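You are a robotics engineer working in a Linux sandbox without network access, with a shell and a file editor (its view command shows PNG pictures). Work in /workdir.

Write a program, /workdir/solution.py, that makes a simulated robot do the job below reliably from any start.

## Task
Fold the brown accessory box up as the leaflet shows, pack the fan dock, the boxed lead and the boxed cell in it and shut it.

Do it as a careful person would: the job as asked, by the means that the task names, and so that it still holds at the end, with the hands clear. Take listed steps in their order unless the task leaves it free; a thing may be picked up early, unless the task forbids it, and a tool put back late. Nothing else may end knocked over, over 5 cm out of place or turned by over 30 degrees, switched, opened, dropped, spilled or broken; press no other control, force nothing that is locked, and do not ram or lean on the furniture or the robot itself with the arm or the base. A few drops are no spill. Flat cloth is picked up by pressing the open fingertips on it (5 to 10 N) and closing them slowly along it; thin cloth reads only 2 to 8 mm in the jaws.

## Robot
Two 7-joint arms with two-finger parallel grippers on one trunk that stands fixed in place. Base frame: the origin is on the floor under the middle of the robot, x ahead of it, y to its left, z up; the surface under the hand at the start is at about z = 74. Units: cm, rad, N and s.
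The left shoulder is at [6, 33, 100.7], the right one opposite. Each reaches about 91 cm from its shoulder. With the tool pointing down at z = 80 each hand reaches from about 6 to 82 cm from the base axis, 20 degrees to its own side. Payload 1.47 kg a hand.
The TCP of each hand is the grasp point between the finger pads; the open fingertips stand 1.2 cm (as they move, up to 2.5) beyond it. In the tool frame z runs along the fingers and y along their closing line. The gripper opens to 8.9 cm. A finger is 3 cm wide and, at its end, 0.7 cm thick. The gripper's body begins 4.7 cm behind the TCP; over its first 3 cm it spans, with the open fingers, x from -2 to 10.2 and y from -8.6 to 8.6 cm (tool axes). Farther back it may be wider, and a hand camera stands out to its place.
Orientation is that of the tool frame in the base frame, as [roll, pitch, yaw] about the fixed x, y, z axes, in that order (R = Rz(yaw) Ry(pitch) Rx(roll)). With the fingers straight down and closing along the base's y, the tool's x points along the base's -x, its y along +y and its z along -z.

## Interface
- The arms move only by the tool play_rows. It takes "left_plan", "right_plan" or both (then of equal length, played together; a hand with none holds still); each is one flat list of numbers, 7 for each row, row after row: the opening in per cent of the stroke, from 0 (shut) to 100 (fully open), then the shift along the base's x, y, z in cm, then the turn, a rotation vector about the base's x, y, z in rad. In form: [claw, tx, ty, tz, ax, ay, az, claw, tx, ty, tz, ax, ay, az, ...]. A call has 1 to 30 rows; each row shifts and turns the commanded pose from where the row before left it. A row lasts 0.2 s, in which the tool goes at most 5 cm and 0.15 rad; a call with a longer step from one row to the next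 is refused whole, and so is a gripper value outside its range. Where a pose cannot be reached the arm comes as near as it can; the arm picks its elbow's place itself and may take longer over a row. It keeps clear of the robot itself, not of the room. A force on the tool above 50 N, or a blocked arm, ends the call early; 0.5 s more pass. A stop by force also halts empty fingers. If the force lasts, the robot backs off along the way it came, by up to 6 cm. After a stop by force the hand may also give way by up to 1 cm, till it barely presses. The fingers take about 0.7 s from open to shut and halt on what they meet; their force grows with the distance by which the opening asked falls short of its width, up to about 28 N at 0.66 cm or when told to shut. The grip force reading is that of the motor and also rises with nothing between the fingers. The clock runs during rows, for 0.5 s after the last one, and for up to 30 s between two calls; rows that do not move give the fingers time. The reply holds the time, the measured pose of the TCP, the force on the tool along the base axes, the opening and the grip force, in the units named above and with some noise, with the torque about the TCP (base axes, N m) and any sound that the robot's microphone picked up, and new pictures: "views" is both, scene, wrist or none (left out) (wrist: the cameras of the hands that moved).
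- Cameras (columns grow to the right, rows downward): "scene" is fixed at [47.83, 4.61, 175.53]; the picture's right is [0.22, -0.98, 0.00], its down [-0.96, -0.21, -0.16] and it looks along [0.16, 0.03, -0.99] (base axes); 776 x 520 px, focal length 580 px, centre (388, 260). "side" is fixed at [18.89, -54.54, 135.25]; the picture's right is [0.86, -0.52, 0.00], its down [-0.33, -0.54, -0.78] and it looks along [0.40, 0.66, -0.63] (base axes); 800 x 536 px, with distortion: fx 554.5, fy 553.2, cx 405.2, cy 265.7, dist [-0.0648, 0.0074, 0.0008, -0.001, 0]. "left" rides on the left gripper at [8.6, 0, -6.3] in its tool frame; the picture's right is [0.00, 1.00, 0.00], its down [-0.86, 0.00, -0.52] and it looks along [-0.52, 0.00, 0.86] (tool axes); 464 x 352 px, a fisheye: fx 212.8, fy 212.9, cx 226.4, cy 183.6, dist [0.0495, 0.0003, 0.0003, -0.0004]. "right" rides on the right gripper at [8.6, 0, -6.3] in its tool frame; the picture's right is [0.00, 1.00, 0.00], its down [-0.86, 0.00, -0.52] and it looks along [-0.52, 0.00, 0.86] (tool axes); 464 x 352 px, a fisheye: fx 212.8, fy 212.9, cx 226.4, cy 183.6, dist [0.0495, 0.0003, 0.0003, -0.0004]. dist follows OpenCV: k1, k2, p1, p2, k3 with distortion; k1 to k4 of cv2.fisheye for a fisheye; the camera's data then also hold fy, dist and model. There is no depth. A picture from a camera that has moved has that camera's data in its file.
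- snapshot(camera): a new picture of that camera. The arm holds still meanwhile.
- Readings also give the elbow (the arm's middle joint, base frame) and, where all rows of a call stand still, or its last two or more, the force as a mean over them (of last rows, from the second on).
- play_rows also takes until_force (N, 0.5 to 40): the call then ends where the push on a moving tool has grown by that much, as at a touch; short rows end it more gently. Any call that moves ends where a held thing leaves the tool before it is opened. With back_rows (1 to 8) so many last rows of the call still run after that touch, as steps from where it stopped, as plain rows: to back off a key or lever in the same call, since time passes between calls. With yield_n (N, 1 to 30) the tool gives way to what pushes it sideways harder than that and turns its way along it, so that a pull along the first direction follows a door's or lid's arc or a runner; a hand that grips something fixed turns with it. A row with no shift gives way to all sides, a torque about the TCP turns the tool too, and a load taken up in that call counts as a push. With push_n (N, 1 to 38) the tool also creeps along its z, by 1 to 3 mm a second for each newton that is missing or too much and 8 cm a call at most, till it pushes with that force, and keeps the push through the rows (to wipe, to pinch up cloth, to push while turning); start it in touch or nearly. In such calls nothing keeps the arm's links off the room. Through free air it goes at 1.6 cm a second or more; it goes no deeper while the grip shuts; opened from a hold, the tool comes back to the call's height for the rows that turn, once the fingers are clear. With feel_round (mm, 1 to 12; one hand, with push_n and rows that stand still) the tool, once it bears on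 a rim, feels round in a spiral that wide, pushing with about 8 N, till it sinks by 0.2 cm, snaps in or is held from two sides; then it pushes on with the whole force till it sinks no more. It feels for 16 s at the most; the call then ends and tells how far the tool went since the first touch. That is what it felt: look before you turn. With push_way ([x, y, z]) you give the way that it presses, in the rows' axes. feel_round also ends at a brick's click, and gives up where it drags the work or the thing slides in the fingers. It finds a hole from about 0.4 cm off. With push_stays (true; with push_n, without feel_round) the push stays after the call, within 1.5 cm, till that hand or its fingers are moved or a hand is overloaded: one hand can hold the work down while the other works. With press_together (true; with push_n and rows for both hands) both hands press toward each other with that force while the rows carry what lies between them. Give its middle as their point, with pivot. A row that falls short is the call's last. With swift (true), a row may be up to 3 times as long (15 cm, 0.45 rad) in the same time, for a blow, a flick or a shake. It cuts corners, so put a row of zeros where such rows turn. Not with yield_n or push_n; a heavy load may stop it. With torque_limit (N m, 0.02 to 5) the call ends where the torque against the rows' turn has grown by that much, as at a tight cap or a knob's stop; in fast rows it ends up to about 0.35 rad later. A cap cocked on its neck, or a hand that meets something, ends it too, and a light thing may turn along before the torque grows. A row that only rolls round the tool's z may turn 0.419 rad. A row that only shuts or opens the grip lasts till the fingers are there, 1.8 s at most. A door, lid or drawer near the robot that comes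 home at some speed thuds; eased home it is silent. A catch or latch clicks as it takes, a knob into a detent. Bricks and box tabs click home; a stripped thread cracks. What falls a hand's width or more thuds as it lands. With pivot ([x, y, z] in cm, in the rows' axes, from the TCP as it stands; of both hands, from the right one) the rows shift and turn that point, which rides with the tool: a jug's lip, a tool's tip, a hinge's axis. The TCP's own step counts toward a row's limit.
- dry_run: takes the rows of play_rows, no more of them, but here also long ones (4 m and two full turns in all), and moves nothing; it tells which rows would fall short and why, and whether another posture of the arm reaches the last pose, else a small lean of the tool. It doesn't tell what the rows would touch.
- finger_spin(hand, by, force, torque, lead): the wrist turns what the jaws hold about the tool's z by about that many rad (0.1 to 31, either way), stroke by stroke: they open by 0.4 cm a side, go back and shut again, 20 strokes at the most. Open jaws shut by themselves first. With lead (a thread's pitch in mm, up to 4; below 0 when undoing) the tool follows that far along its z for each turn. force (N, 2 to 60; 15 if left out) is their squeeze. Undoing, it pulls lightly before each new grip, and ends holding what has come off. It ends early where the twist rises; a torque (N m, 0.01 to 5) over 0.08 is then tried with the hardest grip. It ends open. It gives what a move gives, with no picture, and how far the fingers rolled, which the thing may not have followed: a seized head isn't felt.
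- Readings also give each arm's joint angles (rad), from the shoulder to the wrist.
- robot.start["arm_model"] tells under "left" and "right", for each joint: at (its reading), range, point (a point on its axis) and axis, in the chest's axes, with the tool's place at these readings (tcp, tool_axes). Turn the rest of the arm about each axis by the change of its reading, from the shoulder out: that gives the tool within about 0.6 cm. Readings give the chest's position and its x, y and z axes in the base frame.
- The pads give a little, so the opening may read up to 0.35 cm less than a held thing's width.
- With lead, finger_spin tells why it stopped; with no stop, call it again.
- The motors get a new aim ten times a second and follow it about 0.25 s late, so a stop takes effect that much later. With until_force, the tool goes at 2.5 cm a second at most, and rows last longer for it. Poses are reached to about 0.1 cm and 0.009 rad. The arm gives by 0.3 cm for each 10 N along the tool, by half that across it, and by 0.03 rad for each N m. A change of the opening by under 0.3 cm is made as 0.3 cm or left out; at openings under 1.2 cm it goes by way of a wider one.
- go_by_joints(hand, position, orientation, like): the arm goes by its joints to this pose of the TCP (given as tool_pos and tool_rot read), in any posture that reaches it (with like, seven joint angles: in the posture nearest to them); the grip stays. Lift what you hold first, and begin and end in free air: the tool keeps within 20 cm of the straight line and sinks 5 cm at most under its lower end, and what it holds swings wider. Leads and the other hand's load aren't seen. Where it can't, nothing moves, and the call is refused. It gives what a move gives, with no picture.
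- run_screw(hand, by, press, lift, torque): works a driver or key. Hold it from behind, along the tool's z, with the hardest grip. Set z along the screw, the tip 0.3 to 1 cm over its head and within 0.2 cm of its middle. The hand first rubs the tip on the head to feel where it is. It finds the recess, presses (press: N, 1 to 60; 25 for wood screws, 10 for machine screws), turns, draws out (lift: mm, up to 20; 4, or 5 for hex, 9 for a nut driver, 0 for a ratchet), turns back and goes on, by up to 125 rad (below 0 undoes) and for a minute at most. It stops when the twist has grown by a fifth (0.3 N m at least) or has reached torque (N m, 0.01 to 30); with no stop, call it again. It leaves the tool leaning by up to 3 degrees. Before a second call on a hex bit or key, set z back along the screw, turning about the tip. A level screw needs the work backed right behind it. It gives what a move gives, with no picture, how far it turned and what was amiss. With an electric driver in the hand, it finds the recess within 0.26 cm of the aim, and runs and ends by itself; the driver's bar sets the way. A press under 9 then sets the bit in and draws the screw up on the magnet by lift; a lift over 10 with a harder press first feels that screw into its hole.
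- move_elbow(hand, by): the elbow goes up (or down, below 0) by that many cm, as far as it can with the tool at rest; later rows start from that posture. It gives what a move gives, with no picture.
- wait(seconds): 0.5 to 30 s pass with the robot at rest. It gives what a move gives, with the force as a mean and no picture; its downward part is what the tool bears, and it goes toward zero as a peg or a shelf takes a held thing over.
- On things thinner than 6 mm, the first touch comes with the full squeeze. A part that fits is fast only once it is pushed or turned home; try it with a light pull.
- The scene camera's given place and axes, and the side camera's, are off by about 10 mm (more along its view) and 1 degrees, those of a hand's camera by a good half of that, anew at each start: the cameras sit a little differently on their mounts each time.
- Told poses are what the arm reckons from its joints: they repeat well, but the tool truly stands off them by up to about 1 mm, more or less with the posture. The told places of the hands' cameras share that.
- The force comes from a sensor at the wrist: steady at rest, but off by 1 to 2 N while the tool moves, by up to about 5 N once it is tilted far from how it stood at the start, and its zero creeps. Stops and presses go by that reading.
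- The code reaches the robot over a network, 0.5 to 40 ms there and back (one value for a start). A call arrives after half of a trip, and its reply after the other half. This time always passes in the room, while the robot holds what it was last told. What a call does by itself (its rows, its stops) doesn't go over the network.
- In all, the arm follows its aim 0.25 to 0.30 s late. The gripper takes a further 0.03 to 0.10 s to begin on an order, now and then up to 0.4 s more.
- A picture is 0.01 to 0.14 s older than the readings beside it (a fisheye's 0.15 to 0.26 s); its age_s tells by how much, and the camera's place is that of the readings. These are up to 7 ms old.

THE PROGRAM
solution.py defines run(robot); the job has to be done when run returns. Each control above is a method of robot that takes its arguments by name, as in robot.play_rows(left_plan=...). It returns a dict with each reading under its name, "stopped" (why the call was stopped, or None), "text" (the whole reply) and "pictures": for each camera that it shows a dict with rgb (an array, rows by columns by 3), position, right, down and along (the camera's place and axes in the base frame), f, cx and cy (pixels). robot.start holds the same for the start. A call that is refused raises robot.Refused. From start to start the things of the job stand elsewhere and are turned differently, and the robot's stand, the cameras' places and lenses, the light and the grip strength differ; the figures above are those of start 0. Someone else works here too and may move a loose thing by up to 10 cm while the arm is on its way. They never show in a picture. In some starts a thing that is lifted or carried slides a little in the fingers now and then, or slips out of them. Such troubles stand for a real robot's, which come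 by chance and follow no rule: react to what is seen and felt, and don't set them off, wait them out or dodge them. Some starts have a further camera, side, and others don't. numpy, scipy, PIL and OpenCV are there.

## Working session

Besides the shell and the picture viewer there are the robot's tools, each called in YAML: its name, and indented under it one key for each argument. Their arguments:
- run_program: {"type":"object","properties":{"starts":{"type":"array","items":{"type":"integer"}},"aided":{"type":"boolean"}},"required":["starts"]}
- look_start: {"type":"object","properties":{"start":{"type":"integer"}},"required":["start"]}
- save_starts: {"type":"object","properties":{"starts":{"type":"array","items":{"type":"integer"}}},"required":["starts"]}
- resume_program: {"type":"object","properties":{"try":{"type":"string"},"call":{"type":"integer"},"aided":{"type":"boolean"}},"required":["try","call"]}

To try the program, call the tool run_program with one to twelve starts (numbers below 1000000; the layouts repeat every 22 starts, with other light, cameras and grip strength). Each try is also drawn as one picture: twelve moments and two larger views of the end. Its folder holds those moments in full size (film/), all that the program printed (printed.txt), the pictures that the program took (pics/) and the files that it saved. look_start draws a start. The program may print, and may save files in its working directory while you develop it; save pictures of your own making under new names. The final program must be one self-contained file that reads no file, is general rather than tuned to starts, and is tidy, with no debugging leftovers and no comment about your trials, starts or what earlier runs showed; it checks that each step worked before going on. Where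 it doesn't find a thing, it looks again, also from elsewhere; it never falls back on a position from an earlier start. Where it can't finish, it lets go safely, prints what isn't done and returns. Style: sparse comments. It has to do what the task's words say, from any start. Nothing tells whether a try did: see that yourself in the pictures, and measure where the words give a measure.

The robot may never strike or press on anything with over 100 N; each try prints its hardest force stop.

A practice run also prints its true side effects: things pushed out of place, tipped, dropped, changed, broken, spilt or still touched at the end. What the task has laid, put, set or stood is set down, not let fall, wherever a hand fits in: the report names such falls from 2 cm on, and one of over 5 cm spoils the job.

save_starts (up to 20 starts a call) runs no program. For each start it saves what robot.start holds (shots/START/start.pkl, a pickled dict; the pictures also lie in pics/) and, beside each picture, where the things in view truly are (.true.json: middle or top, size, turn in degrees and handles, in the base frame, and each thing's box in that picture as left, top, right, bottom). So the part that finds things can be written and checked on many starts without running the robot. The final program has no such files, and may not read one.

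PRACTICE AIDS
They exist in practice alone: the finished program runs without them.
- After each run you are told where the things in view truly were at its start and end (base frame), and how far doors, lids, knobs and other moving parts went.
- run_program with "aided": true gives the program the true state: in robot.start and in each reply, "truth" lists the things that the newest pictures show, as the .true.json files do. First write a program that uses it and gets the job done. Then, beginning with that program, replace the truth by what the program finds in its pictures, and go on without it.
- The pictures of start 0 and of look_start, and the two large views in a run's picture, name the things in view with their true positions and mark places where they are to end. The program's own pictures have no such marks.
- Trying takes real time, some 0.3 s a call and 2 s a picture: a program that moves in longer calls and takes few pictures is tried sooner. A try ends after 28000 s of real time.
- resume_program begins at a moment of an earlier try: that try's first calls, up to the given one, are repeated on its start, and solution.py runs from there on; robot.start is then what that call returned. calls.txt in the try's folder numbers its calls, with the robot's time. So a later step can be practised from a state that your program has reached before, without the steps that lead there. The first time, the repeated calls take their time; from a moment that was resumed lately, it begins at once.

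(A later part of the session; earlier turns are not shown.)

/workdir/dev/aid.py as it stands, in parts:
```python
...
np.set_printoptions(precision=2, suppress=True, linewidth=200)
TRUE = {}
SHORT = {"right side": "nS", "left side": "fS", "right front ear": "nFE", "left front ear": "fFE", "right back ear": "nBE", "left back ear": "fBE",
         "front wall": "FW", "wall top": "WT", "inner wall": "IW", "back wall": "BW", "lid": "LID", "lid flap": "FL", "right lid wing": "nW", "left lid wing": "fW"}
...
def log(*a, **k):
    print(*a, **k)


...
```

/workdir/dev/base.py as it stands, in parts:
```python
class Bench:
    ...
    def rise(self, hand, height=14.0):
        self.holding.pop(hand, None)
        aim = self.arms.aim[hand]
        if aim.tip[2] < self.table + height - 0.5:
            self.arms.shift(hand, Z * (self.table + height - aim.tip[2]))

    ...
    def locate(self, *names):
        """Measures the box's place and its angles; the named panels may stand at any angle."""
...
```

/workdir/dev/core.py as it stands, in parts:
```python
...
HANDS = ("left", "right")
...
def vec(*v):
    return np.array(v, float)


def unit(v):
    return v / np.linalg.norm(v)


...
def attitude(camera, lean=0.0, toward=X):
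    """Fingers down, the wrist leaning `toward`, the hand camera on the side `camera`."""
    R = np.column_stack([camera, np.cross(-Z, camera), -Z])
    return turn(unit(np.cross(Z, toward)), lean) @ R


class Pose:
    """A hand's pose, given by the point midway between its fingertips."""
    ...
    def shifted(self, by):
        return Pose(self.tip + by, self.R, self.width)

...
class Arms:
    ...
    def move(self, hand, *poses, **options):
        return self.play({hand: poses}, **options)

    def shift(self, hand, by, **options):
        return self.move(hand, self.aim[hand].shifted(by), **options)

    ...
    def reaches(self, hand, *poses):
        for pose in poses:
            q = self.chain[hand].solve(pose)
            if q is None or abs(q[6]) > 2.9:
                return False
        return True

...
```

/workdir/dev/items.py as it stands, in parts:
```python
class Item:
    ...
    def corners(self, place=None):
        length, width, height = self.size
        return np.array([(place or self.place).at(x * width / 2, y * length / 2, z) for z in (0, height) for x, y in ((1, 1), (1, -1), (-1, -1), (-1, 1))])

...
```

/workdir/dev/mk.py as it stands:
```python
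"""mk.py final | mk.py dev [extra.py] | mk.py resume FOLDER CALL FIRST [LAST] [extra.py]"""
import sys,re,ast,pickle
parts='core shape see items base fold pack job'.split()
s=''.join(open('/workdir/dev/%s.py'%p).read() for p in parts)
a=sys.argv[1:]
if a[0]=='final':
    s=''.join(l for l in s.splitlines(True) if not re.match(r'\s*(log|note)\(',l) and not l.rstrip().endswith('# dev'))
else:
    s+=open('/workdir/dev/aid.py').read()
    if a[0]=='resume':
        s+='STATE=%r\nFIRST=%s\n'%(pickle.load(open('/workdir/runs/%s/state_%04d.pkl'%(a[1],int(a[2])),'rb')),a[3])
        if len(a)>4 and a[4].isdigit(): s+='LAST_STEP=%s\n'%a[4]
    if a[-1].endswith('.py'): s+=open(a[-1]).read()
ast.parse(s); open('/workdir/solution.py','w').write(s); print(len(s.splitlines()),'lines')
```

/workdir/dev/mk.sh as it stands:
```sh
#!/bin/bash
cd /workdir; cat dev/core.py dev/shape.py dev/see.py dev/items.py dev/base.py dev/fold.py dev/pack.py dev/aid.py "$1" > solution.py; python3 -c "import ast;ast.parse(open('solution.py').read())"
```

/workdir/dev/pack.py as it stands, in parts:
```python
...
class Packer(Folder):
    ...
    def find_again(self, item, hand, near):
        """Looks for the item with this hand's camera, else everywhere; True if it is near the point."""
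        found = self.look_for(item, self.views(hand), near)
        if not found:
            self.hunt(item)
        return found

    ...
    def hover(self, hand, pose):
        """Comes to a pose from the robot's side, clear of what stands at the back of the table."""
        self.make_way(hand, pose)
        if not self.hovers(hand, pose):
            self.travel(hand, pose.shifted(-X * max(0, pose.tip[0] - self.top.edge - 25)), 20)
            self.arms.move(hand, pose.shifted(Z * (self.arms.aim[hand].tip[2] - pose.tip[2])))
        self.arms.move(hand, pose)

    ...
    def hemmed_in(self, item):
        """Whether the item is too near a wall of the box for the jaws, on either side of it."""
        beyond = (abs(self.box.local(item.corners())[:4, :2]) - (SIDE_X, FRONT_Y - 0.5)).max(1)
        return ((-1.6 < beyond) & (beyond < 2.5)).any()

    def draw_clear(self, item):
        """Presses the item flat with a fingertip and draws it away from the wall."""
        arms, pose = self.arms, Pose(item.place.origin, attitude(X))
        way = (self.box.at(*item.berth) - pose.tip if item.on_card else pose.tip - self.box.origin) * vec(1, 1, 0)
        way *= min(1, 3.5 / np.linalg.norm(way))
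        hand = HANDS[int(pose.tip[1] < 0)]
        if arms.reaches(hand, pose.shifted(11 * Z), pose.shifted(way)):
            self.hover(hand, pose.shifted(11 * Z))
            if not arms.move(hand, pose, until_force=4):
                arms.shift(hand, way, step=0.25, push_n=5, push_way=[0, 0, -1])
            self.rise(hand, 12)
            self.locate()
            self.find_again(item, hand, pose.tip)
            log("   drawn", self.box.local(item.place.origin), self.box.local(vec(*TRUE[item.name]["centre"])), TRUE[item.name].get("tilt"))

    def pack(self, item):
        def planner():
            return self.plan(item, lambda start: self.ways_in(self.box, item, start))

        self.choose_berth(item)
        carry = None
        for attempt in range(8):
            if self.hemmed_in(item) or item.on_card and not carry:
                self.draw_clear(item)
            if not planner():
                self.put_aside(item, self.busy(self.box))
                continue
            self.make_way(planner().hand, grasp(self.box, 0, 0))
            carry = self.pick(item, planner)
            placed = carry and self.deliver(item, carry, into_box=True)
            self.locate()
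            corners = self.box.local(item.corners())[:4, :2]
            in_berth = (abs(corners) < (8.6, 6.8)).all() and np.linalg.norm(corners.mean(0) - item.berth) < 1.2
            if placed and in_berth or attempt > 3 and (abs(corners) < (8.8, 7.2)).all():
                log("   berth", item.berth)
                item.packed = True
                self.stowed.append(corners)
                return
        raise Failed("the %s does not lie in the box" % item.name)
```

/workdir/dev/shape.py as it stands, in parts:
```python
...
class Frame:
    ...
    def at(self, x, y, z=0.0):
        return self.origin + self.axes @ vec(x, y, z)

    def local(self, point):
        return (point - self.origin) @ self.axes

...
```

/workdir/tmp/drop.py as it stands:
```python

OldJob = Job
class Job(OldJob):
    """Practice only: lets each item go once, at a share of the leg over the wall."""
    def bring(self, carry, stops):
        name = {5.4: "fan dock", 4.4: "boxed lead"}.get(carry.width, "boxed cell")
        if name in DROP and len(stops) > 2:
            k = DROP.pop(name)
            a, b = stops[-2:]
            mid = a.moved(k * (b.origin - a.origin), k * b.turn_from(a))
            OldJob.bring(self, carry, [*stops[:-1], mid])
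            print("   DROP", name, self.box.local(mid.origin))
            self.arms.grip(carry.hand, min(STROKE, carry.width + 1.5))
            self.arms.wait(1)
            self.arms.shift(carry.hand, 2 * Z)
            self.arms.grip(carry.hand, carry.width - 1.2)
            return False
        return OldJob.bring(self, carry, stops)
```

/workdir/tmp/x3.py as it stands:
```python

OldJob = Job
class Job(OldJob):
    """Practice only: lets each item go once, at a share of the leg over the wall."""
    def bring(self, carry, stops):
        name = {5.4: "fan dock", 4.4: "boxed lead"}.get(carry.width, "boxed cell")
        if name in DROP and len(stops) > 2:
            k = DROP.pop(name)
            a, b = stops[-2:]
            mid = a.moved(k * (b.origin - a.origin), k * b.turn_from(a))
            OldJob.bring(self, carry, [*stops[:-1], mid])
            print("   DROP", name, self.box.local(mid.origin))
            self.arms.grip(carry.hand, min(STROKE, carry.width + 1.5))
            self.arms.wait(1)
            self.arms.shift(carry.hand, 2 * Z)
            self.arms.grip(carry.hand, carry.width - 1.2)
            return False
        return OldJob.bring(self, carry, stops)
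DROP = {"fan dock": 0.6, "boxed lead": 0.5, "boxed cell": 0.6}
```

```bash
cd /workdir; cut -c1-170 runs/083_start205/log.txt | grep -v "located" 
```

```text
== pack the fan dock
   seen fan dock [0.7  0.79 0.72] [-0.05  0.14 -0.96] ('left', 5.4, 0)
   grip 5.4 [ 0.  -0.3 -0.2]
   brought 5.4 
   DROP fan dock [6.94 5.6  6.  ]
   put [0.34 0.82 0.68] [5.82 4.04 0.3 ] [6.17 3.95 1.26] 0
   drawn [5.48 0.91 0.3 ] [5.56 0.78 1.26] 0
   seen fan dock [0.46 0.86 0.77] [-0.13  0.13 -0.96] ('left', 5.4, 0)
   grip 5.44 [-0.1 -0.1 -0.1]
   brought 5.44 
   brought 5.44 
   down -0.25 [-0.4  0.   0.8] 5.44
   put [0.46 0.89 0.77] [ 4.7  -0.01  0.3 ] [ 5.01 -0.11  1.26] 0
   berth [ 4.8 -0. ]
== pack the boxed lead
   seen boxed lead [0.86 0.94 0.2 ] [-0.1   0.05 -0.86] ('left', 4.4, 0)
   grip 4.32 [-0.1 -0.3 -0.3]
   brought 4.32 
   DROP boxed lead [1.73 8.15 6.  ]
   put [0.85 0.88 0.88] [ 1.77 12.47  0.  ] [13.   27.1   0.86] 0
   seen boxed lead [0.87 0.9  0.91] [-11.2  -14.6   -0.86] ('left', 4.4, 0)
   seen boxed lead [0.87 0.91 0.91] [-11.2  -14.6   -0.86] ('left', 4.4, 0)
   seen boxed lead [0.88 0.91 0.91] [-11.25 -14.6   -0.86] ('left', 4.4, 0)
   seen boxed lead [0.88 0.9  0.91] [-11.2  -14.6   -0.86] ('left', 4.4, 0)
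   seen boxed lead [0.86 0.91 0.92] [-11.2  -14.6   -0.86] ('left', 4.4, 0)
   seen boxed lead [0.88 0.9  0.9 ] [-11.25 -14.6   -0.86] ('left', 4.4, 0)
   seen boxed lead [0.86 0.9  0.91] [-11.2  -14.6   -0.86] ('left', 4.4, 0)
Could not pack the boxed lead: the boxed lead does not lie in the box
   seen boxed lead [0.88 0.91 0.92] [-11.25 -14.55  -0.86] ('left', 4.4, 0)
   seen boxed lead [0.88 0.91 0.92] [-11.2  -14.6   -0.86] ('left', 4.4, 0)
   seen boxed lead [0.87 0.9  0.91] [-11.2  -14.6   -0.86] ('left', 4.4, 0)
   seen boxed lead [0.88 0.91 0.91] [-11.2  -14.6   -0.86] ('left', 4.4, 0)
   seen boxed lead [0.88 0.91 0.91] [-11.2  -14.6   -0.86] ('left', 4.4, 0)
   seen boxed lead [0.89 0.91 0.91] [-11.2  -14.6   -0.86] ('left', 4.4, 0)
   seen boxed lead [0.86 0.91 0.91] [-11.2  -14.6   -0.86] ('left', 4.4, 0)
   seen boxed lead [0.88 0.91 0.91] [-11.2  -14.6   -0.86] ('left', 4.4, 0)
Could not pack the boxed lead: the boxed lead does not lie in the box
   seen boxed lead [0.89 0.9  0.91] [-11.2  -14.6   -0.86] ('left', 4.4, 0)
   seen boxed lead [0.87 0.91 0.92] [-11.25 -14.6   -0.86] ('left', 4.4, 0)
   seen boxed lead [0.89 0.91 0.92] [-11.25 -14.6   -0.86] ('left', 4.4, 0)
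   seen boxed lead [0.88 0.91 0.91] [-11.2  -14.6   -0.86] ('left', 4.4, 0)
   seen boxed lead [0.87 0.89 0.9 ] [-11.2  -14.6   -0.86] ('left', 4.4, 0)
   seen boxed lead [0.87 0.92 0.92] [-11.25 -14.6   -0.86] ('left', 4.4, 0)
   seen boxed lead [0.87 0.91 0.91] [-11.2  -14.6   -0.86] ('left', 4.4, 0)
   seen boxed lead [0.88 0.91 0.92] [-11.2  -14.6   -0.86] ('left', 4.4, 0)
Could not pack the boxed lead: the boxed lead does not lie in the box
   seen boxed lead [0.87 0.92 0.92] [-11.25 -14.6   -0.86] ('left', 4.4, 0)
   seen boxed lead [0.89 0.9  0.91] [-11.2  -14.6   -0.86] ('left', 4.4, 0)
   seen boxed lead [0.88 0.9  0.91] [-11.2  -14.6   -0.86] ('left', 4.4, 0)
   seen boxed lead [0.87 0.9  0.9 ] [-11.2  -14.65  -0.86] ('left', 4.4, 0)
   seen boxed lead [0.87 0.92 0.92] [-11.2  -14.6   -0.86] ('left', 4.4, 0)
   seen boxed lead [0.87 0.91 0.91] [-11.2  -14.6   -0.86] ('left', 4.4, 0)
   seen boxed lead [0.88 0.91 0.91] [-11.25 -14.6   -0.86] ('left', 4.4, 0)
   seen boxed lead [0.87 0.9  0.91] [-11.2  -14.6   -0.86] ('left', 4.4, 0)
Could not pack the boxed lead: the boxed lead does not lie in the box
Not done: pack the boxed lead; pack the boxed cell; shut the box
```

```bash
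cd /workdir; cut -c1-220 runs/083_start205/log.txt | sed -n 15,40p; sed -n 520,560p runs/083_start205/calls.txt | cut -c1-160; python3 - <<'E'
import pickle,cv2,numpy as np,glob
ims=[]
for f in sorted(glob.glob('runs/083_start205/view_*.pkl')):
    k=int(f[-8:-4])
    if 66<=k<=100:
        v=pickle.load(open(f,'rb'))
        if v['camera']=='left':
            im=cv2.imdecode(v['pic']['rgb'],1)[:,:,::-1].copy()
            cv2.putText(im,'%d'%(k),(5,20),0,0.6,(0,0,255),2)
            ims.append(im)
print(len(ims))
cv2.imwrite('tmp/m.png',np.hstack(ims[:3]))
E
```

```text
   down -0.25 [-0.4  0.   0.8] 5.44
   put [0.46 0.89 0.77] [ 4.7  -0.01  0.3 ] [ 5.01 -0.11  1.26] 0
   located 1.10 err [-0.14  0.08] -0.2 NFE 90/0 [look #56]  
   berth [ 4.8 -0. ]
== pack the boxed lead
   seen boxed lead [0.86 0.94 0.2 ] [-0.1   0.05 -0.86] ('left', 4.4, 0)
   grip 4.32 [-0.1 -0.3 -0.3]
   brought 4.32 
   DROP boxed lead [1.73 8.15 6.  ]
   put [0.85 0.88 0.88] [ 1.77 12.47  0.  ] [13.   27.1   0.86] 0
   located 1.01 err [-0.16  0.03] -0.1 NFE 90/0 [look #79]  
   seen boxed lead [0.87 0.9  0.91] [-11.2  -14.6   -0.86] ('left', 4.4, 0)
   located 1.07 err [-0.16  0.04] -0.2 NFE 90/0 [look #94]  
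   seen boxed lead [0.87 0.91 0.91] [-11.2  -14.6   -0.86] ('left', 4.4, 0)
   located 0.98 err [-0.16  0.05] -0.1 NFE 90/0 [look #105]  
   seen boxed lead [0.88 0.91 0.91] [-11.25 -14.6   -0.86] ('left', 4.4, 0)
   located 1.07 err [-0.15  0.06] -0.2 NFE 90/0 [look #116]  
   seen boxed lead [0.88 0.9  0.91] [-11.2  -14.6   -0.86] ('left', 4.4, 0)
   located 1.03 err [-0.15  0.03] -0.1 NFE 90/0 [look #127]  
   seen boxed lead [0.86 0.91 0.92] [-11.2  -14.6   -0.86] ('left', 4.4, 0)
   located 0.99 err [-0.15  0.03] -0.1 NFE 90/0 [look #138]  
   seen boxed lead [0.88 0.9  0.9 ] [-11.25 -14.6   -0.86] ('left', 4.4, 0)
   located 1.08 err [-0.16  0.03] -0.1 NFE 90/0 WT 66/81 [look #149]  
   seen boxed lead [0.86 0.9  0.91] [-11.2  -14.6   -0.86] ('left', 4.4, 0)
   located 0.99 err [-0.13  0.03] -0.2 NFE 90/0 WT 63/81 [look #160]  
Could not pack the boxed lead: the boxed lead does not lie in the box
520 766.7 s snapshot
521 766.8 s snapshot
522 766.8 s snapshot
523 767.8 s play_rows
524 769.0 s play_rows
525 771.7 s play_rows
526 772.9 s play_rows
527 775.1 s play_rows
528 776.1 s wait
529 776.2 s snapshot
530 777.2 s wait
531 777.2 s snapshot
532 777.3 s snapshot
533 777.4 s snapshot
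534 778.8 s play_rows
535 779.8 s play_rows
536 780.9 s go_by_joints
537 781.7 s play_rows
538 782.9 s play_rows
539 783.9 s wait
540 783.9 s snapshot
541 785.0 s play_rows
542 788.0 s play_rows
543 789.1 s play_rows
544 793.1 s play_rows
545 794.3 s play_rows
546 795.8 s wait
547 796.6 s play_rows
548 798.0 s play_rows
549 799.2 s play_rows
550 800.1 s play_rows
551 801.1 s wait
552 801.1 s snapshot
553 802.2 s wait
554 802.3 s snapshot
555 802.3 s snapshot
556 802.4 s snapshot
557 803.8 s play_rows
558 805.0 s play_rows
559 806.2 s go_by_joints
560 807.0 s play_rows
5
```

View /workdir/tmp/m.png

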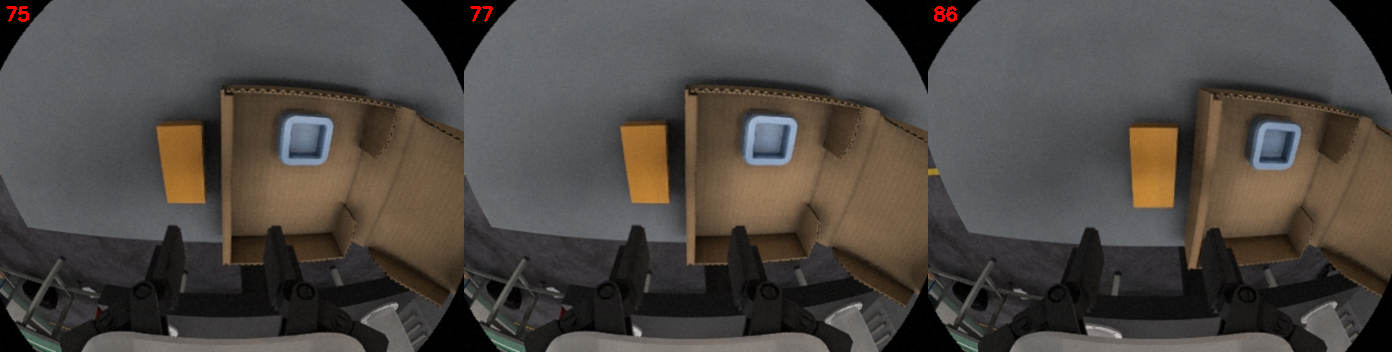

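```bash
cd /workdir; python3 - <<'E'
p='dev/pack.py'; s=open(p).read()
s=s.replace("return ((-1.6 < beyond) & (beyond < 2.5)).any()","return beyond.max() > -1.6 and beyond.min() < 3.5")
open(p,'w').write(s)
E
cat tmp/drop.py > tmp/x3.py; echo 'DROP = {"boxed cell": 0.6}' >> tmp/x3.py; python3 dev/mk.py resume 083_start205 79 10 12 tmp/x3.py
```

```text
1758 lines
```

resume_program:
  try: "083_start205"
  call: 556
  aided: true

```text
start 205: the program crashed; ended at 820 s after 14 calls; force stops 0; side effects: ac lead was dropped, not set down; boxed lead was let fall 5 cm into its place; picture: runs/084_start205/film.png
truly, at the start (base frame, cm): brown accessory box middle [65.7, 1.2, 74.1], turned 150.0 degrees; fan dock middle [76.1, 38.5, 75.0], turned -56.0 degrees; brown accessory box inside top [65.7, 1.0, 74.3], turned 150.0 degrees; boxed lead middle [65.8, 33.1, 74.9], turned -129.0 degrees; boxed cell middle [51.2, -45.5, 75.0], turned -28.0 degrees; brown accessory box right lid wing middle [45.7, -11.6, 74.1], turned to 0.0 degrees (shut 90.0, open 0.0); brown accessory box lid middle [55.4, -16.8, 74.1], turned to 0.0 degrees (shut 90.0, open 0.0); brown accessory box right back ear middle [50.0, -2.0, 74.1], turned to 0.0 degrees (shut 90.0, open 0.0); brown accessory box lid flap middle [50.6, -25.2, 74.1], turned to 0.0 degrees (shut 90.0, open 0.0); brown accessory box back wall middle [60.5, -8.1, 74.1], turned to -0.0 degrees (shut 90.0, open 0.0); brown accessory box right front ear middle [60.6, 16.5, 74.1], turned to -0.0 degrees (shut 90.0, open 0.0); brown accessory box right side middle [55.2, 7.2, 74.1], turned to 0.0 degrees (shut 90.0, open 0.0); brown accessory box left lid wing middle [64.9, -22.6, 74.1],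 turned to 0.0 degrees (shut 90.0, open 0.0); brown accessory box left back ear middle [71.0, -14.0, 74.1], turned to 0.0 degrees (shut 90.0, open 0.0); brown accessory box front wall middle [71.0, 10.4, 74.1], turned to -0.0 degrees (shut 90.0, open 0.0); brown accessory box wall top middle [72.4, 12.8, 74.1], turned to -0.0 degrees (shut 90.0, open 0.0)
truly, at the end (base frame, cm): 
truly, parts that move: brown accessory box right lid wing turns from 90 (shut) to 0 (open) degrees: 0 at the start, 0 to 97.2 on the way, 97.2 at the end; brown accessory box lid turns from 90 (shut) to 0 (open) degrees: 0 at the start, 0 to 4.2 on the way, 4 at the end; brown accessory box right back ear turns from 90 (shut) to 0 (open) degrees: 0 at the start, 0 to 91.6 on the way, 91.5 at the end; brown accessory box lid flap turns from 90 (shut) to 0 (open) degrees: 0 at the start, 0 to 83.6 on the way, 83.6 at the end; brown accessory box back wall turns from 90 (shut) to 0 (open) degrees: -0 at the start, -0 to 43.9 on the way, 43.6 at the end; brown accessory box right front ear turns from 90 (shut) to 0 (open) degrees: -0 at the start, -0 to -0 on the way, -0 at the end; brown accessory box right side turns from 90 (shut) to 0 (open) degrees: 0 at the start, 0 to 88.8 on the way, 88.8 at the end; brown accessory box left lid wing turns from 90 (shut) to 0 (open) degrees: 0 at the start, 0 to 96.4 on the way, 96.4 at the end
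Traceback (most recent call last):
  File "solution.py", line 1703, in run
    plain_run(ROBOT[0])
    ~~~~~~~~~^^^^^^^^^^
  File "solution.py", line 1569, in run
    step()
    ~~~~^^
  File "solution.py", line 1555, in <lambda>
    *[("pack the " + item.name, lambda item=item: self.pack(item)) for item in self.items],
                                                  ~~~~~~~~~^^^^^^
  File "solution.py", line 1489, in pack
    self.draw_clear(item)
    ~~~~~~~~~~~~~~~^^^^^^
  File "solution.py", line 1479, in draw_clear
    log("   drawn", self.box.local(item.place.origin), self.box.local(vec(*TRUE[item.name]["centre"])), TRUE[item.name].get("tilt"))
                                                                           ~~~~^^^^^^^^^^^
KeyError: 'boxed lead'
```

```bash
cd /workdir; cut -c1-170 runs/084_start205/log.txt | grep -v "located" | head -60
```

```text
== pack the boxed lead
```

```bash
cd /workdir; python3 - <<'E'
p='dev/aid.py'; s=open(p).read()
s=s.replace("TRUE = {}\n","class Known(dict):\n    def __missing__(self, k):\n        return {'centre': [0, 0, 0]}\n\n\nTRUE = Known()\n",1)
open(p,'w').write(s)
E
python3 dev/mk.py resume 083_start205 79 10 12 tmp/x3.py
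```

```text
1763 lines
```

resume_program:
  try: "083_start205"
  call: 556
  aided: true

```text
start 205: the program ran to its end; ended at 1554 s after 706 calls; force stops 0; side effects: ac lead was dropped, not set down; boxed lead was let fall 5 cm into its place; picture: runs/085_start205/film.png
truly, at the start (base frame, cm): brown accessory box middle [65.7, 1.2, 74.1], turned 150.0 degrees; fan dock middle [76.1, 38.5, 75.0], turned -56.0 degrees; brown accessory box inside top [65.7, 1.0, 74.3], turned 150.0 degrees; boxed lead middle [65.8, 33.1, 74.9], turned -129.0 degrees; boxed cell middle [51.2, -45.5, 75.0], turned -28.0 degrees; brown accessory box right lid wing middle [45.7, -11.6, 74.1], turned to 0.0 degrees (shut 90.0, open 0.0); brown accessory box lid middle [55.4, -16.8, 74.1], turned to 0.0 degrees (shut 90.0, open 0.0); brown accessory box right back ear middle [50.0, -2.0, 74.1], turned to 0.0 degrees (shut 90.0, open 0.0); brown accessory box lid flap middle [50.6, -25.2, 74.1], turned to 0.0 degrees (shut 90.0, open 0.0); brown accessory box back wall middle [60.5, -8.1, 74.1], turned to -0.0 degrees (shut 90.0, open 0.0); brown accessory box right front ear middle [60.6, 16.5, 74.1], turned to -0.0 degrees (shut 90.0, open 0.0); brown accessory box right side middle [55.2, 7.2, 74.1], turned to 0.0 degrees (shut 90.0, open 0.0); brown accessory box left lid wing middle [64.9, -22.6, 74.1], turned to 0.0 degrees (shut 90.0, open 0.0); brown accessory box left back ear middle [71.0, -14.0, 74.1], turned to 0.0 degrees (shut 90.0, open 0.0); brown accessory box front wall middle [71.0, 10.4, 74.1], turned to -0.0 degrees (shut 90.0, open 0.0); brown accessory box wall top middle [72.4, 12.8, 74.1], turned to -0.0 degrees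 (shut 90.0, open 0.0)
truly, at the end (base frame, cm): brown accessory box middle [53.1, 5.5, 74.1], turned 180.0 degrees; fan dock middle [57.9, 5.5, 75.3], turned -89.0 degrees; brown accessory box inside top [53.1, 5.3, 74.3], turned 180.0 degrees; boxed lead middle [54.7, 18.6, 74.9], turned 180.0 degrees; boxed cell middle [51.2, -45.5, 75.0], turned -28.0 degrees; brown accessory box lid flap middle [53.0, -16.1, 89.6], turned to 83.6 degrees (shut 90.0, open 0.0); brown accessory box right lid wing middle [44.1, -10.8, 84.2], turned to 97.1 degrees (shut 90.0, open 0.0); brown accessory box lid middle [53.0, -11.9, 82.7], turned to 3.5 degrees (shut 90.0, open 0.0); brown accessory box wall top middle [53.1, 13.4, 79.1], turned to 81.6 degrees (shut 90.0, open 0.0); brown accessory box front wall middle [53.1, 13.7, 76.6], turned to 89.5 degrees (shut 90.0, open 0.0); brown accessory box inner wall middle [53.1, 13.0, 76.7], turned to 97.5 degrees (shut 90.0, open 0.0); brown accessory box left lid wing middle [62.0, -10.8, 84.2], turned to 96.3 degrees (shut 90.0, open 0.0); brown accessory box right side middle [43.4, 5.5, 76.6], turned to 88.8 degrees (shut 90.0, open 0.0); brown accessory box back wall middle [53.1, -4.5, 75.8], turned to 40.5 degrees (shut 90.0, open 0.0); brown accessory box right back ear middle [46.1, -2.2, 76.7], turned to 91.5 degrees (shut 90.0, open 0.0); brown accessory box left side middle [62.8, 5.5, 76.6], turned to 88.8 degrees (shut 90.0, open 0.0)
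truly, parts that move: brown accessory box right lid wing turns from 90 (shut) to 0 (open) degrees: 0 at the start, 0 to 97.2 on the way, 97.1 at the end; brown accessory box lid turns from 90 (shut) to 0 (open) degrees: 0 at the start, 0 to 4 on the way, 3.5 at the end; brown accessory box right back ear turns from 90 (shut) to 0 (open) degrees: 0 at the start, 0 to 91.5 on the way, 91.5 at the end; brown accessory box lid flap turns from 90 (shut) to 0 (open) degrees: 0 at the start, 0 to 83.6 on the way, 83.6 at the end; brown accessory box back wall turns from 90 (shut) to 0 (open) degrees: -0 at the start, -0 to 42.9 on the way, 40.5 at the end; brown accessory box right front ear turns from 90 (shut) to 0 (open) degrees: -0 at the start, -0 to -0 on the way, -0 at the end; brown accessory box right side turns from 90 (shut) to 0 (open) degrees: 0 at the start, 0 to 88.8 on the way, 88.8 at the end; brown accessory box left lid wing turns from 90 (shut) to 0 (open) degrees: 0 at the start, 0 to 96.4 on the way, 96.3 at the end
Could not pack the boxed lead: the boxed lead does not lie in the box
Could not pack the boxed lead: the boxed lead does not lie in the box
Could not pack the boxed lead: the boxed lead does not lie in the box
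Could not pack the boxed lead: the boxed lead does not lie in the box
Not done: pack the boxed lead; pack the boxed cell; shut the box
```

```bash
cd /workdir; cut -c1-170 runs/085_start205/log.txt | grep -v "located" | head -60
```

```text
== pack the boxed lead
   drawn [ 1.78 12.62  0.  ] [-52.87  -5.8  -74.04] None
   seen boxed lead [0.87 0.9  0.91] [54.6  18.5  74.04] ('left', 4.4, 0)
   drawn [ 1.71 12.6   0.  ] [ 1.86 12.55  0.86] 180
   seen boxed lead [0.87 0.9  0.91] [-0.1   0.05 -0.86] ('left', 4.4, 0)
   drawn [ 1.76 12.64  0.  ] [ 1.91 12.53  0.86] 180
   seen boxed lead [0.87 0.9  0.91] [-0.15  0.1  -0.86] ('left', 4.4, 0)
   drawn [ 1.77 12.65  0.  ] [ 1.87 12.54  0.86] 180
   seen boxed lead [0.87 0.9  0.91] [-0.15  0.1  -0.86] ('left', 4.4, 0)
   drawn [ 1.72 12.71  0.  ] [ 1.87 12.56  0.86] 180
   seen boxed lead [0.87 0.9  0.91] [-0.1   0.1  -0.86] ('left', 4.4, 0)
   drawn [ 1.77 12.7   0.  ] [ 1.92 12.54  0.86] 180
   seen boxed lead [0.87 0.9  0.91] [-0.1   0.15 -0.86] ('left', 4.4, 0)
   drawn [ 1.78 12.69  0.  ] [ 1.88 12.64  0.86] 180
   seen boxed lead [0.87 0.9  0.91] [-0.1   0.05 -0.86] ('left', 4.4, 0)
   drawn [ 1.79 12.78  0.  ] [ 1.89 12.73  0.86] 180
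   seen boxed lead [0.89 0.89 0.9 ] [-0.1   0.   -0.86] ('left', 4.4, 0)
Could not pack the boxed lead: the boxed lead does not lie in the box
   drawn [ 1.75 12.81  0.  ] [ 1.85 12.65  0.86] 180
   seen boxed lead [0.88 0.91 0.91] [-0.1   0.05 -0.86] ('left', 4.4, 0)
   drawn [ 1.79 12.74  0.  ] [ 1.89 12.63  0.86] 180
   seen boxed lead [0.87 0.91 0.92] [-0.1   0.1  -0.86] ('left', 4.4, 0)
   drawn [ 1.74 12.87  0.  ] [ 1.84 12.72  0.86] 180
   seen boxed lead [0.88 0.9  0.91] [-0.1   0.1  -0.86] ('left', 4.4, 0)
   drawn [ 1.72 12.87  0.  ] [ 1.82 12.71  0.86] 180
   seen boxed lead [0.87 0.91 0.91] [-0.15  0.1  -0.86] ('left', 4.4, 0)
   drawn [ 1.68 12.86  0.  ] [ 1.83 12.71  0.86] 180
   seen boxed lead [0.87 0.91 0.92] [-0.15  0.1  -0.86] ('left', 4.4, 0)
   drawn [ 1.65 12.89  0.  ] [ 1.8  12.74  0.86] 180
   seen boxed lead [0.87 0.9  0.9 ] [-0.15  0.1  -0.86] ('left', 4.4, 0)
   drawn [ 1.69 12.92  0.  ] [ 1.79 12.72  0.86] 180
   seen boxed lead [0.88 0.91 0.91] [-0.1   0.15 -0.86] ('left', 4.4, 0)
   drawn [ 1.65 12.88  0.  ] [ 1.8  12.83  0.86] 180
   seen boxed lead [0.86 0.91 0.91] [-0.1   0.05 -0.86] ('left', 4.4, 0)
Could not pack the boxed lead: the boxed lead does not lie in the box
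   drawn [ 1.68 12.91  0.  ] [ 1.78 12.86  0.86] 180
   seen boxed lead [0.87 0.91 0.92] [-0.15  0.05 -0.86] ('left', 4.4, 0)
   drawn [ 1.71 12.97  0.  ] [ 1.81 12.87  0.86] 180
   seen boxed lead [0.88 0.92 0.92] [-0.15  0.05 -0.86] ('left', 4.4, 0)
   drawn [ 1.71 12.96  0.  ] [ 1.81 12.86  0.86] 180
   seen boxed lead [0.87 0.91 0.92] [-0.15  0.05 -0.86] ('left', 4.4, 0)
   drawn [ 1.69 12.95  0.  ] [ 1.79 12.85  0.86] 180
   seen boxed lead [0.87 0.9  0.91] [-0.15  0.05 -0.86] ('left', 4.4, 0)
   drawn [ 1.74 12.94  0.  ] [ 1.84 12.83  0.86] 180
   seen boxed lead [0.88 0.9  0.91] [-0.15  0.1  -0.86] ('left', 4.4, 0)
   drawn [ 1.7  12.95  0.  ] [ 1.8  12.84  0.86] 180
   seen boxed lead [0.88 0.9  0.91] [-0.1   0.05 -0.86] ('left', 4.4, 0)
   drawn [ 1.71 12.92  0.  ] [ 1.81 12.82  0.86] 180
   seen boxed lead [0.87 0.9  0.91] [-0.1   0.05 -0.86] ('left', 4.4, 0)
   drawn [ 1.72 12.97  0.  ] [ 1.82 12.87  0.86] 180
   seen boxed lead [0.86 0.92 0.92] [-0.1   0.05 -0.86] ('left', 4.4, 0)
Could not pack the boxed lead: the boxed lead does not lie in the box
   drawn [ 1.65 12.98  0.  ] [ 1.8  12.88  0.86] 180
   seen boxed lead [0.87 0.9  0.91] [-0.15  0.05 -0.86] ('left', 4.4, 0)
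   drawn [ 1.67 12.97  0.  ] [ 1.77 12.87  0.86] 180
   seen boxed lead [0.87 0.9  0.9 ] [-0.15  0.05 -0.86] ('left', 4.4, 0)
   drawn [ 1.71 12.93  0.  ] [ 1.81 12.83  0.86] 180
   seen boxed lead [0.88 0.9  0.91] [-0.15  0.05 -0.86] ('left', 4.4, 0)
   drawn [ 1.66 12.98  0.  ] [ 1.76 12.87  0.86] 180
   seen boxed lead [0.87 0.9  0.9 ] [-0.1   0.05 -0.86] ('left', 4.4, 0)
```

```bash
cd /workdir; python3 - <<'E'
p='dev/pack.py'; s=open(p).read()
a=s.index('    def draw_clear(self, item):'); b=s.index('    def pack(self, item):')
s=s[:a]+'''    def draw_clear(self, item):
        """Presses the item flat with a fingertip; then draws it toward its berth or, if it is outside, pushes the box away from it."""
        arms, pose = self.arms, Pose(item.place.origin, attitude(X))
        way = (self.box.at(*np.multiply(item.berth, item.on_card)) - pose.tip) * vec(1, 1, 0)
        hand = HANDS[int(pose.tip[1] < 0)]
        if not arms.reaches(hand, pose.shifted(11 * Z), pose, pose.shifted(way)):
            return
        self.hover(hand, pose.shifted(11 * Z))
        touched = not arms.move(hand, pose, until_force=4)
        if touched and item.on_card:
            arms.shift(hand, way * 3.5 / max(3.5, np.linalg.norm(way)), step=0.25, push_n=5, push_way=[0, 0, -1])
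        elif touched:
            beyond_item = ((item.corners() - pose.tip) @ unit(way)).max() + 3
            arms.move(hand, pose.shifted(3 * Z), pose.shifted(3 * Z + beyond_item * unit(way)), until_force=15)
            arms.shift(hand, -unit(way))
        self.rise(hand, 12)
        self.locate()
        self.find_again(item, hand, pose.tip)
        log("   drawn", self.box.local(item.place.origin), self.box.local(vec(*TRUE[item.name]["centre"])), TRUE[item.name].get("tilt"))

'''+s[b:]
open(p,'w').write(s)
E
python3 dev/mk.py resume 083_start205 79 10 12 tmp/x3.py
```

```text
1768 lines
```

resume_program:
  try: "083_start205"
  call: 556
  aided: true

```text
start 205: the program ran to its end; ended at 1058 s after 205 calls; force stops 0; side effects: none; picture: runs/086_start205/film.png
truly, at the start (base frame, cm): brown accessory box middle [65.7, 1.2, 74.1], turned 150.0 degrees; fan dock middle [76.1, 38.5, 75.0], turned -56.0 degrees; brown accessory box inside top [65.7, 1.0, 74.3], turned 150.0 degrees; boxed lead middle [65.8, 33.1, 74.9], turned -129.0 degrees; boxed cell middle [51.2, -45.5, 75.0], turned -28.0 degrees; brown accessory box right lid wing middle [45.7, -11.6, 74.1], turned to 0.0 degrees (shut 90.0, open 0.0); brown accessory box lid middle [55.4, -16.8, 74.1], turned to 0.0 degrees (shut 90.0, open 0.0); brown accessory box right back ear middle [50.0, -2.0, 74.1], turned to 0.0 degrees (shut 90.0, open 0.0); brown accessory box lid flap middle [50.6, -25.2, 74.1], turned to 0.0 degrees (shut 90.0, open 0.0); brown accessory box back wall middle [60.5, -8.1, 74.1], turned to -0.0 degrees (shut 90.0, open 0.0); brown accessory box right front ear middle [60.6, 16.5, 74.1], turned to -0.0 degrees (shut 90.0, open 0.0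); brown accessory box right side middle [55.2, 7.2, 74.1], turned to 0.0 degrees (shut 90.0, open 0.0); brown accessory box left lid wing middle [64.9, -22.6, 74.1], turned to 0.0 degrees (shut 90.0, open 0.0); brown accessory box left back ear middle [71.0, -14.0, 74.1], turned to 0.0 degrees (shut 90.0, open 0.0); brown accessory box front wall middle [71.0, 10.4, 74.1], turned to -0.0 degrees (shut 90.0, open 0.0); brown accessory box wall top middle [72.4, 12.8, 74.1], turned to -0.0 degrees (shut 90.0, open 0.0)
truly, at the end (base frame, cm): brown accessory box middle [52.9, 3.0, 74.1], turned -179.0 degrees; fan dock middle [57.7, 3.6, 75.3], turned -88.0 degrees; brown accessory box inside top [52.9, 2.8, 74.3], turned -179.0 degrees; boxed cell middle [50.0, 0.2, 75.6], turned 1.0 degrees; brown accessory box wall top middle [52.7, 10.8, 79.1], turned to 81.2 degrees (shut 90.0, open 0.0); brown accessory box front wall middle [52.7, 11.1, 76.6], turned to 89.5 degrees (shut 90.0, open 0.0); brown accessory box inner wall middle [52.7, 10.4, 76.7], turned to 97.8 degrees (shut 90.0, open 0.0); brown accessory box lid flap middle [52.7, 10.0, 77.0], turned to 87.1 degrees (shut 90.0, open 0.0); brown accessory box back wall middle [53.1, -5.3, 76.6], turned to 87.5 degrees (shut 90.0, open 0.0); brown accessory box right side middle [43.2, 2.7, 76.6], turned to 89.5 degrees (shut 90.0, open 0.0); brown accessory box lid middle [52.9, 2.3, 79.0], turned to 92.6 degrees (shut 90.0, open 0.0); brown accessory box left lid wing middle [61.9, 2.8, 77.1], turned to 96.3 degrees (shut 90.0, open 0.0); brown accessory box left side middle [62.6, 3.2, 76.6], turned to 89.5 degrees (shut 90.0, open 0.0)
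truly, parts that move: brown accessory box right lid wing turns from 90 (shut) to 0 (open) degrees: 0 at the start, 0 to 97.2 on the way, 97.1 at the end; brown accessory box lid turns from 90 (shut) to 0 (open) degrees: 0 at the start, 0 to 92.7 on the way, 92.6 at the end; brown accessory box right back ear turns from 90 (shut) to 0 (open) degrees: 0 at the start, 0 to 91.5 on the way, 90.2 at the end; brown accessory box lid flap turns from 90 (shut) to 0 (open) degrees: 0 at the start, 0 to 106.4 on the way, 87.1 at the end; brown accessory box back wall turns from 90 (shut) to 0 (open) degrees: -0 at the start, -0 to 90.6 on the way, 87.5 at the end; brown accessory box right front ear turns from 90 (shut) to 0 (open) degrees: -0 at the start, -0 to -0 on the way, -0 at the end; brown accessory box right side turns from 90 (shut) to 0 (open) degrees: 0 at the start, 0 to 89.5 on the way, 89.5 at the end; brown accessory box left lid wing turns from 90 (shut) to 0 (open) degrees: 0 at the start, 0 to 96.4 on the way, 96.3 at the end
The box is folded, packed and shut.
```

```bash
cd /workdir; cut -c1-170 runs/086_start205/log.txt | head -70
```

```text
== pack the boxed lead
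   located 0.94 err [-0.18  0.02] -0.1 NFE 90/0 BW 43/0 [look #13] 52.9 3.0 -179 t0 nS=89 fS=89 fFE=90 nBE=91 fBE=94 FW=90 WT=81 IW=98 LID=3 FL=84 nW=97 fW=96
   drawn [ 2.22 15.38 -0.  ] [ 2.36 15.33  0.86] 180
   seen boxed lead [0.85 0.9  0.91] [-0.1   0.1  -0.86] ('left', 4.4, 0)
   grip 4.32 [-0.5 -0.1  0. ]
   brought 4.32 
   located 0.97 err [-0.17  0.01] -0.1 NFE 90/0 [look #31]  BW=40
   brought 4.32 
   down 0.16 [ 0.  -0.5  0.4] 4.32
   put [0.91 0.85 0.95] [-3.24  2.38  0.3 ] [-3.07  2.27  1.16] 180
   located 0.97 err [-0.16  0.02] -0.2 NFE 90/0 [look #42]  
   berth [-3.2  2.3]
== pack the boxed cell
   located 0.98 err [-0.16 -0.01] -0.0 NFE 90/0 [look #65]  
   located 0.97 err [-0.16 -0.  ] -0.0 NFE 90/0 [look #84]  
   seen boxed cell [0.83 0.46 0.17] [-0.25  0.01 -0.96] ('right', 2.6, 0)
   grip 2.59 [-0.5  0.1  0. ]
   brought 2.59 
   DROP boxed cell [ 4.22 -6.14  6.  ]
   put [0.5  0.82 0.84] [ 4.12 -5.25  0.3 ] [ 4.43 -5.21  1.56] 90
   located 0.92 err [-0.23  0.08] -0.2 NFE 90/0 WT 69/81 [look #107]  fBE=91
   located 0.93 err [-0.1   0.12] 0.0 NFE 90/0 WT 68/81 [look #115] 52.8 3.0 -179 t0 
   drawn [ 1.15 -4.78  0.3 ] [ 1.49 -4.46  1.56] 90
   seen boxed cell [0.43 0.58 0.8 ] [-0.4   0.17 -1.26] ('right', 2.6, 0)
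   grip 2.11 [-0.4 -0.3  0.4]
   brought 2.11 
   located 0.96 err [-0.    0.09] -0.2 NFE 90/0 WT 68/81 [look #129]  
   brought 2.11 
   down -0.08 [-0.4  0.1  0. ] 2.11
   put [0.55 0.81 0.82] [-3.26 -3.18  0.3 ] [-2.86 -2.83  1.56] 90
   located 0.94 err [-0.15  0.05] -0.1 NFE 90/0 WT 68/81 [look #140] 52.9 3.0 -179 t0 
   berth [-3.3 -2.9]
== shut the box
   located 0.95 err [-0.15  0.06] -0.1 NFE 90/0 WT 68/81 [look #144]  
   located 0.98 err [-0.19 -0.01] -0.1 NFE 90/0 WT 67/81 BW 42/40 L 2/3 [look #151]  
   pressed [-7.6  2.8 20.1] 2.18   hold [-2.4  1.2 20.8] [0.01 8.15 5.07]
   located 0.97 err [-0.2   0.08] 0.1 NFE 90/0 WT 67/81 [look #160]  
 [up #167] 52.9 3.0 -179 t1 BW=91 LID=16
 [half #170] 52.9 3.0 -179 t0 LID=56
 [ajar #174]  LID=70
 [guided #178]  LID=76 FL=106
[-0.7 -0.5  3.5] [-0.04  0.62  5.21] [pressed #184]  LID=92 FL=88
 [let up #187]  BW=87 LID=91
[-0.7  0.4  1. ] [-0.04  0.67  5.49] [pressed #191]  LID=93
 [let up #194]  
   located 1.03 err [0.02 0.06] 0.0 NFE 90/0 WT 67/81 F 88/87 L 94/93 [look #202]  
 [shut #205]  
The box is folded, packed and shut.
```

```bash
cd /workdir; for s in 206 208 209 210; do echo $s; grep -A1 "== pack the fan" runs/077_start$s/log.txt | cut -c1-150; done
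n=$(grep -A1 "== pack the fan" runs/077_start206/log.txt | grep -o "look #[0-9]*" | grep -o "[0-9]*"); echo $n
cat tmp/drop.py > tmp/x3.py; echo 'DROP = {"fan dock": 0.4, "boxed lead": 0.75, "boxed cell": 0.35}' >> tmp/x3.py; python3 dev/mk.py resume 077_start206 $n 9 12 tmp/x3.py
```

```text
206
== pack the fan dock
   located 0.96 err [-0.12 -0.  ] 0.1 BW 46/91 [look #516]  
208
== pack the fan dock
   located 0.98 err [-0.09  0.01] 0.0 BW 46/91 [look #548]  
209
== pack the fan dock
   located 1.06 err [ 0.26 -0.21] -0.7 BW 44/91 [look #518]  
210
== pack the fan dock
   located 0.93 err [0.04 0.1 ] -0.2 BW 47/91 [look #496]  
516
1768 lines
```

resume_program:
  try: "077_start206"
  call: 516
  aided: true

```text
start 206: the program ran to its end; ended at 1824 s after 981 calls; force stops 0; side effects: none; picture: runs/087_start206/film.png
truly, at the start (base frame, cm): brown accessory box middle [62.6, -5.9, 74.1], turned 158.0 degrees; fan dock middle [73.3, 19.4, 75.0], turned -164.0 degrees; brown accessory box inside top [62.5, -6.0, 74.3], turned 158.0 degrees; boxed lead middle [60.6, 25.2, 74.9], turned 132.0 degrees; boxed cell middle [57.6, -43.3, 75.0], turned 158.0 degrees; brown accessory box right front ear middle [55.4, 8.6, 74.1], turned to -0.0 degrees (shut 90.0, open 0.0); brown accessory box right lid wing middle [44.4, -21.2, 74.1], turned to 0.0 degrees (shut 90.0, open 0.0); brown accessory box right side middle [51.4, -1.3, 74.1], turned to 0.0 degrees (shut 90.0, open 0.0); brown accessory box inner wall middle [68.7, 9.1, 74.1], turned to -0.0 degrees (shut 90.0, open 0.0); brown accessory box wall top middle [67.6, 6.6, 74.1], turned to -0.0 degrees (shut 90.0, open 0.0); brown accessory box right back ear middle [47.4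, -11.1, 74.1], turned to 0.0 degrees (shut 90.0, open 0.0); brown accessory box front wall middle [66.6, 4.0, 74.1], turned to -0.0 degrees (shut 90.0, open 0.0); brown accessory box lid middle [54.8, -25.1, 74.1], turned to 0.0 degrees (shut 90.0, open 0.0); brown accessory box lid flap middle [51.2, -34.0, 74.1], turned to 0.0 degrees (shut 90.0, open 0.0); brown accessory box back wall middle [58.6, -15.7, 74.1], turned to -0.0 degrees (shut 90.0, open 0.0); brown accessory box left lid wing middle [64.9, -29.5, 74.1], turned to 0.0 degrees (shut 90.0, open 0.0)
truly, at the end (base frame, cm): brown accessory box middle [52.5, 6.0, 74.1], turned 180.0 degrees; fan dock middle [57.7, 5.1, 75.3], turned 13.0 degrees; brown accessory box inside top [52.5, 5.8, 74.3], turned 180.0 degrees; boxed lead middle [49.5, 8.6, 75.2], turned 179.0 degrees; boxed cell middle [49.3, 3.3, 75.3], turned 180.0 degrees; brown accessory box wall top middle [52.5, 13.8, 79.1], turned to 83.6 degrees (shut 90.0, open 0.0); brown accessory box right front ear middle [45.8, 13.8, 76.6], turned to 89.6 degrees (shut 90.0, open 0.0); brown accessory box front wall middle [52.5, 14.2, 76.6], turned to 89.4 degrees (shut 90.0, open 0.0); brown accessory box inner wall middle [52.5, 13.4, 76.7], turned to 95.6 degrees (shut 90.0, open 0.0); brown accessory box lid flap middle [52.5, 13.0, 76.9], turned to 86.9 degrees (shut 90.0, open 0.0); brown accessory box left front ear middle [59.2, 13.8, 76.6], turned to 89.6 degrees (shut 90.0, open 0.0); brown accessory box right side middle [42.8, 6.0, 76.6], turned to 90.2 degrees (shut 90.0, open 0.0); brown accessory box right lid wing middle [43.5, 5.6, 77.1], turned to 97.6 degrees (shut 90.0, open 0.0); brown accessory box lid middle [52.5, 5.3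, 79.0], turned to 92.8 degrees (shut 90.0, open 0.0); brown accessory box back wall middle [52.5, -2.3, 76.6], turned to 87.5 degrees (shut 90.0, open 0.0); brown accessory box left lid wing middle [61.5, 5.6, 77.1], turned to 96.3 degrees (shut 90.0, open 0.0)
truly, parts that move: brown accessory box right front ear turns from 90 (shut) to 0 (open) degrees: -0 at the start, -5.8 to 133.4 on the way, 89.6 at the end; brown accessory box right lid wing turns from 90 (shut) to 0 (open) degrees: 0 at the start, 0 to 164.8 on the way, 97.6 at the end; brown accessory box right side turns from 90 (shut) to 0 (open) degrees: 0 at the start, 0 to 137.3 on the way, 90.2 at the end; brown accessory box inner wall turns from 90 (shut) to 0 (open) degrees: -0 at the start, -2.3 to 101.7 on the way, 95.6 at the end; brown accessory box wall top turns from 90 (shut) to 0 (open) degrees: -0 at the start, -0 to 128.3 on the way, 83.6 at the end; brown accessory box right back ear turns from 90 (shut) to 0 (open) degrees: 0 at the start, -5.8 to 157 on the way, 89.7 at the end; brown accessory box front wall turns from 90 (shut) to 0 (open) degrees: -0 at the start, -0 to 91 on the way, 89.4 at the end; brown accessory box lid turns from 90 (shut) to 0 (open) degrees: 0 at the start, -0.8 to 92.8 on the way, 92.8 at the end
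Could not pack the boxed cell: the boxed cell does not lie in the box
Could not pack the boxed cell: the boxed cell does not lie in the box
Could not pack the boxed cell: the boxed cell does not lie in the box
The box is folded, packed and shut.
```

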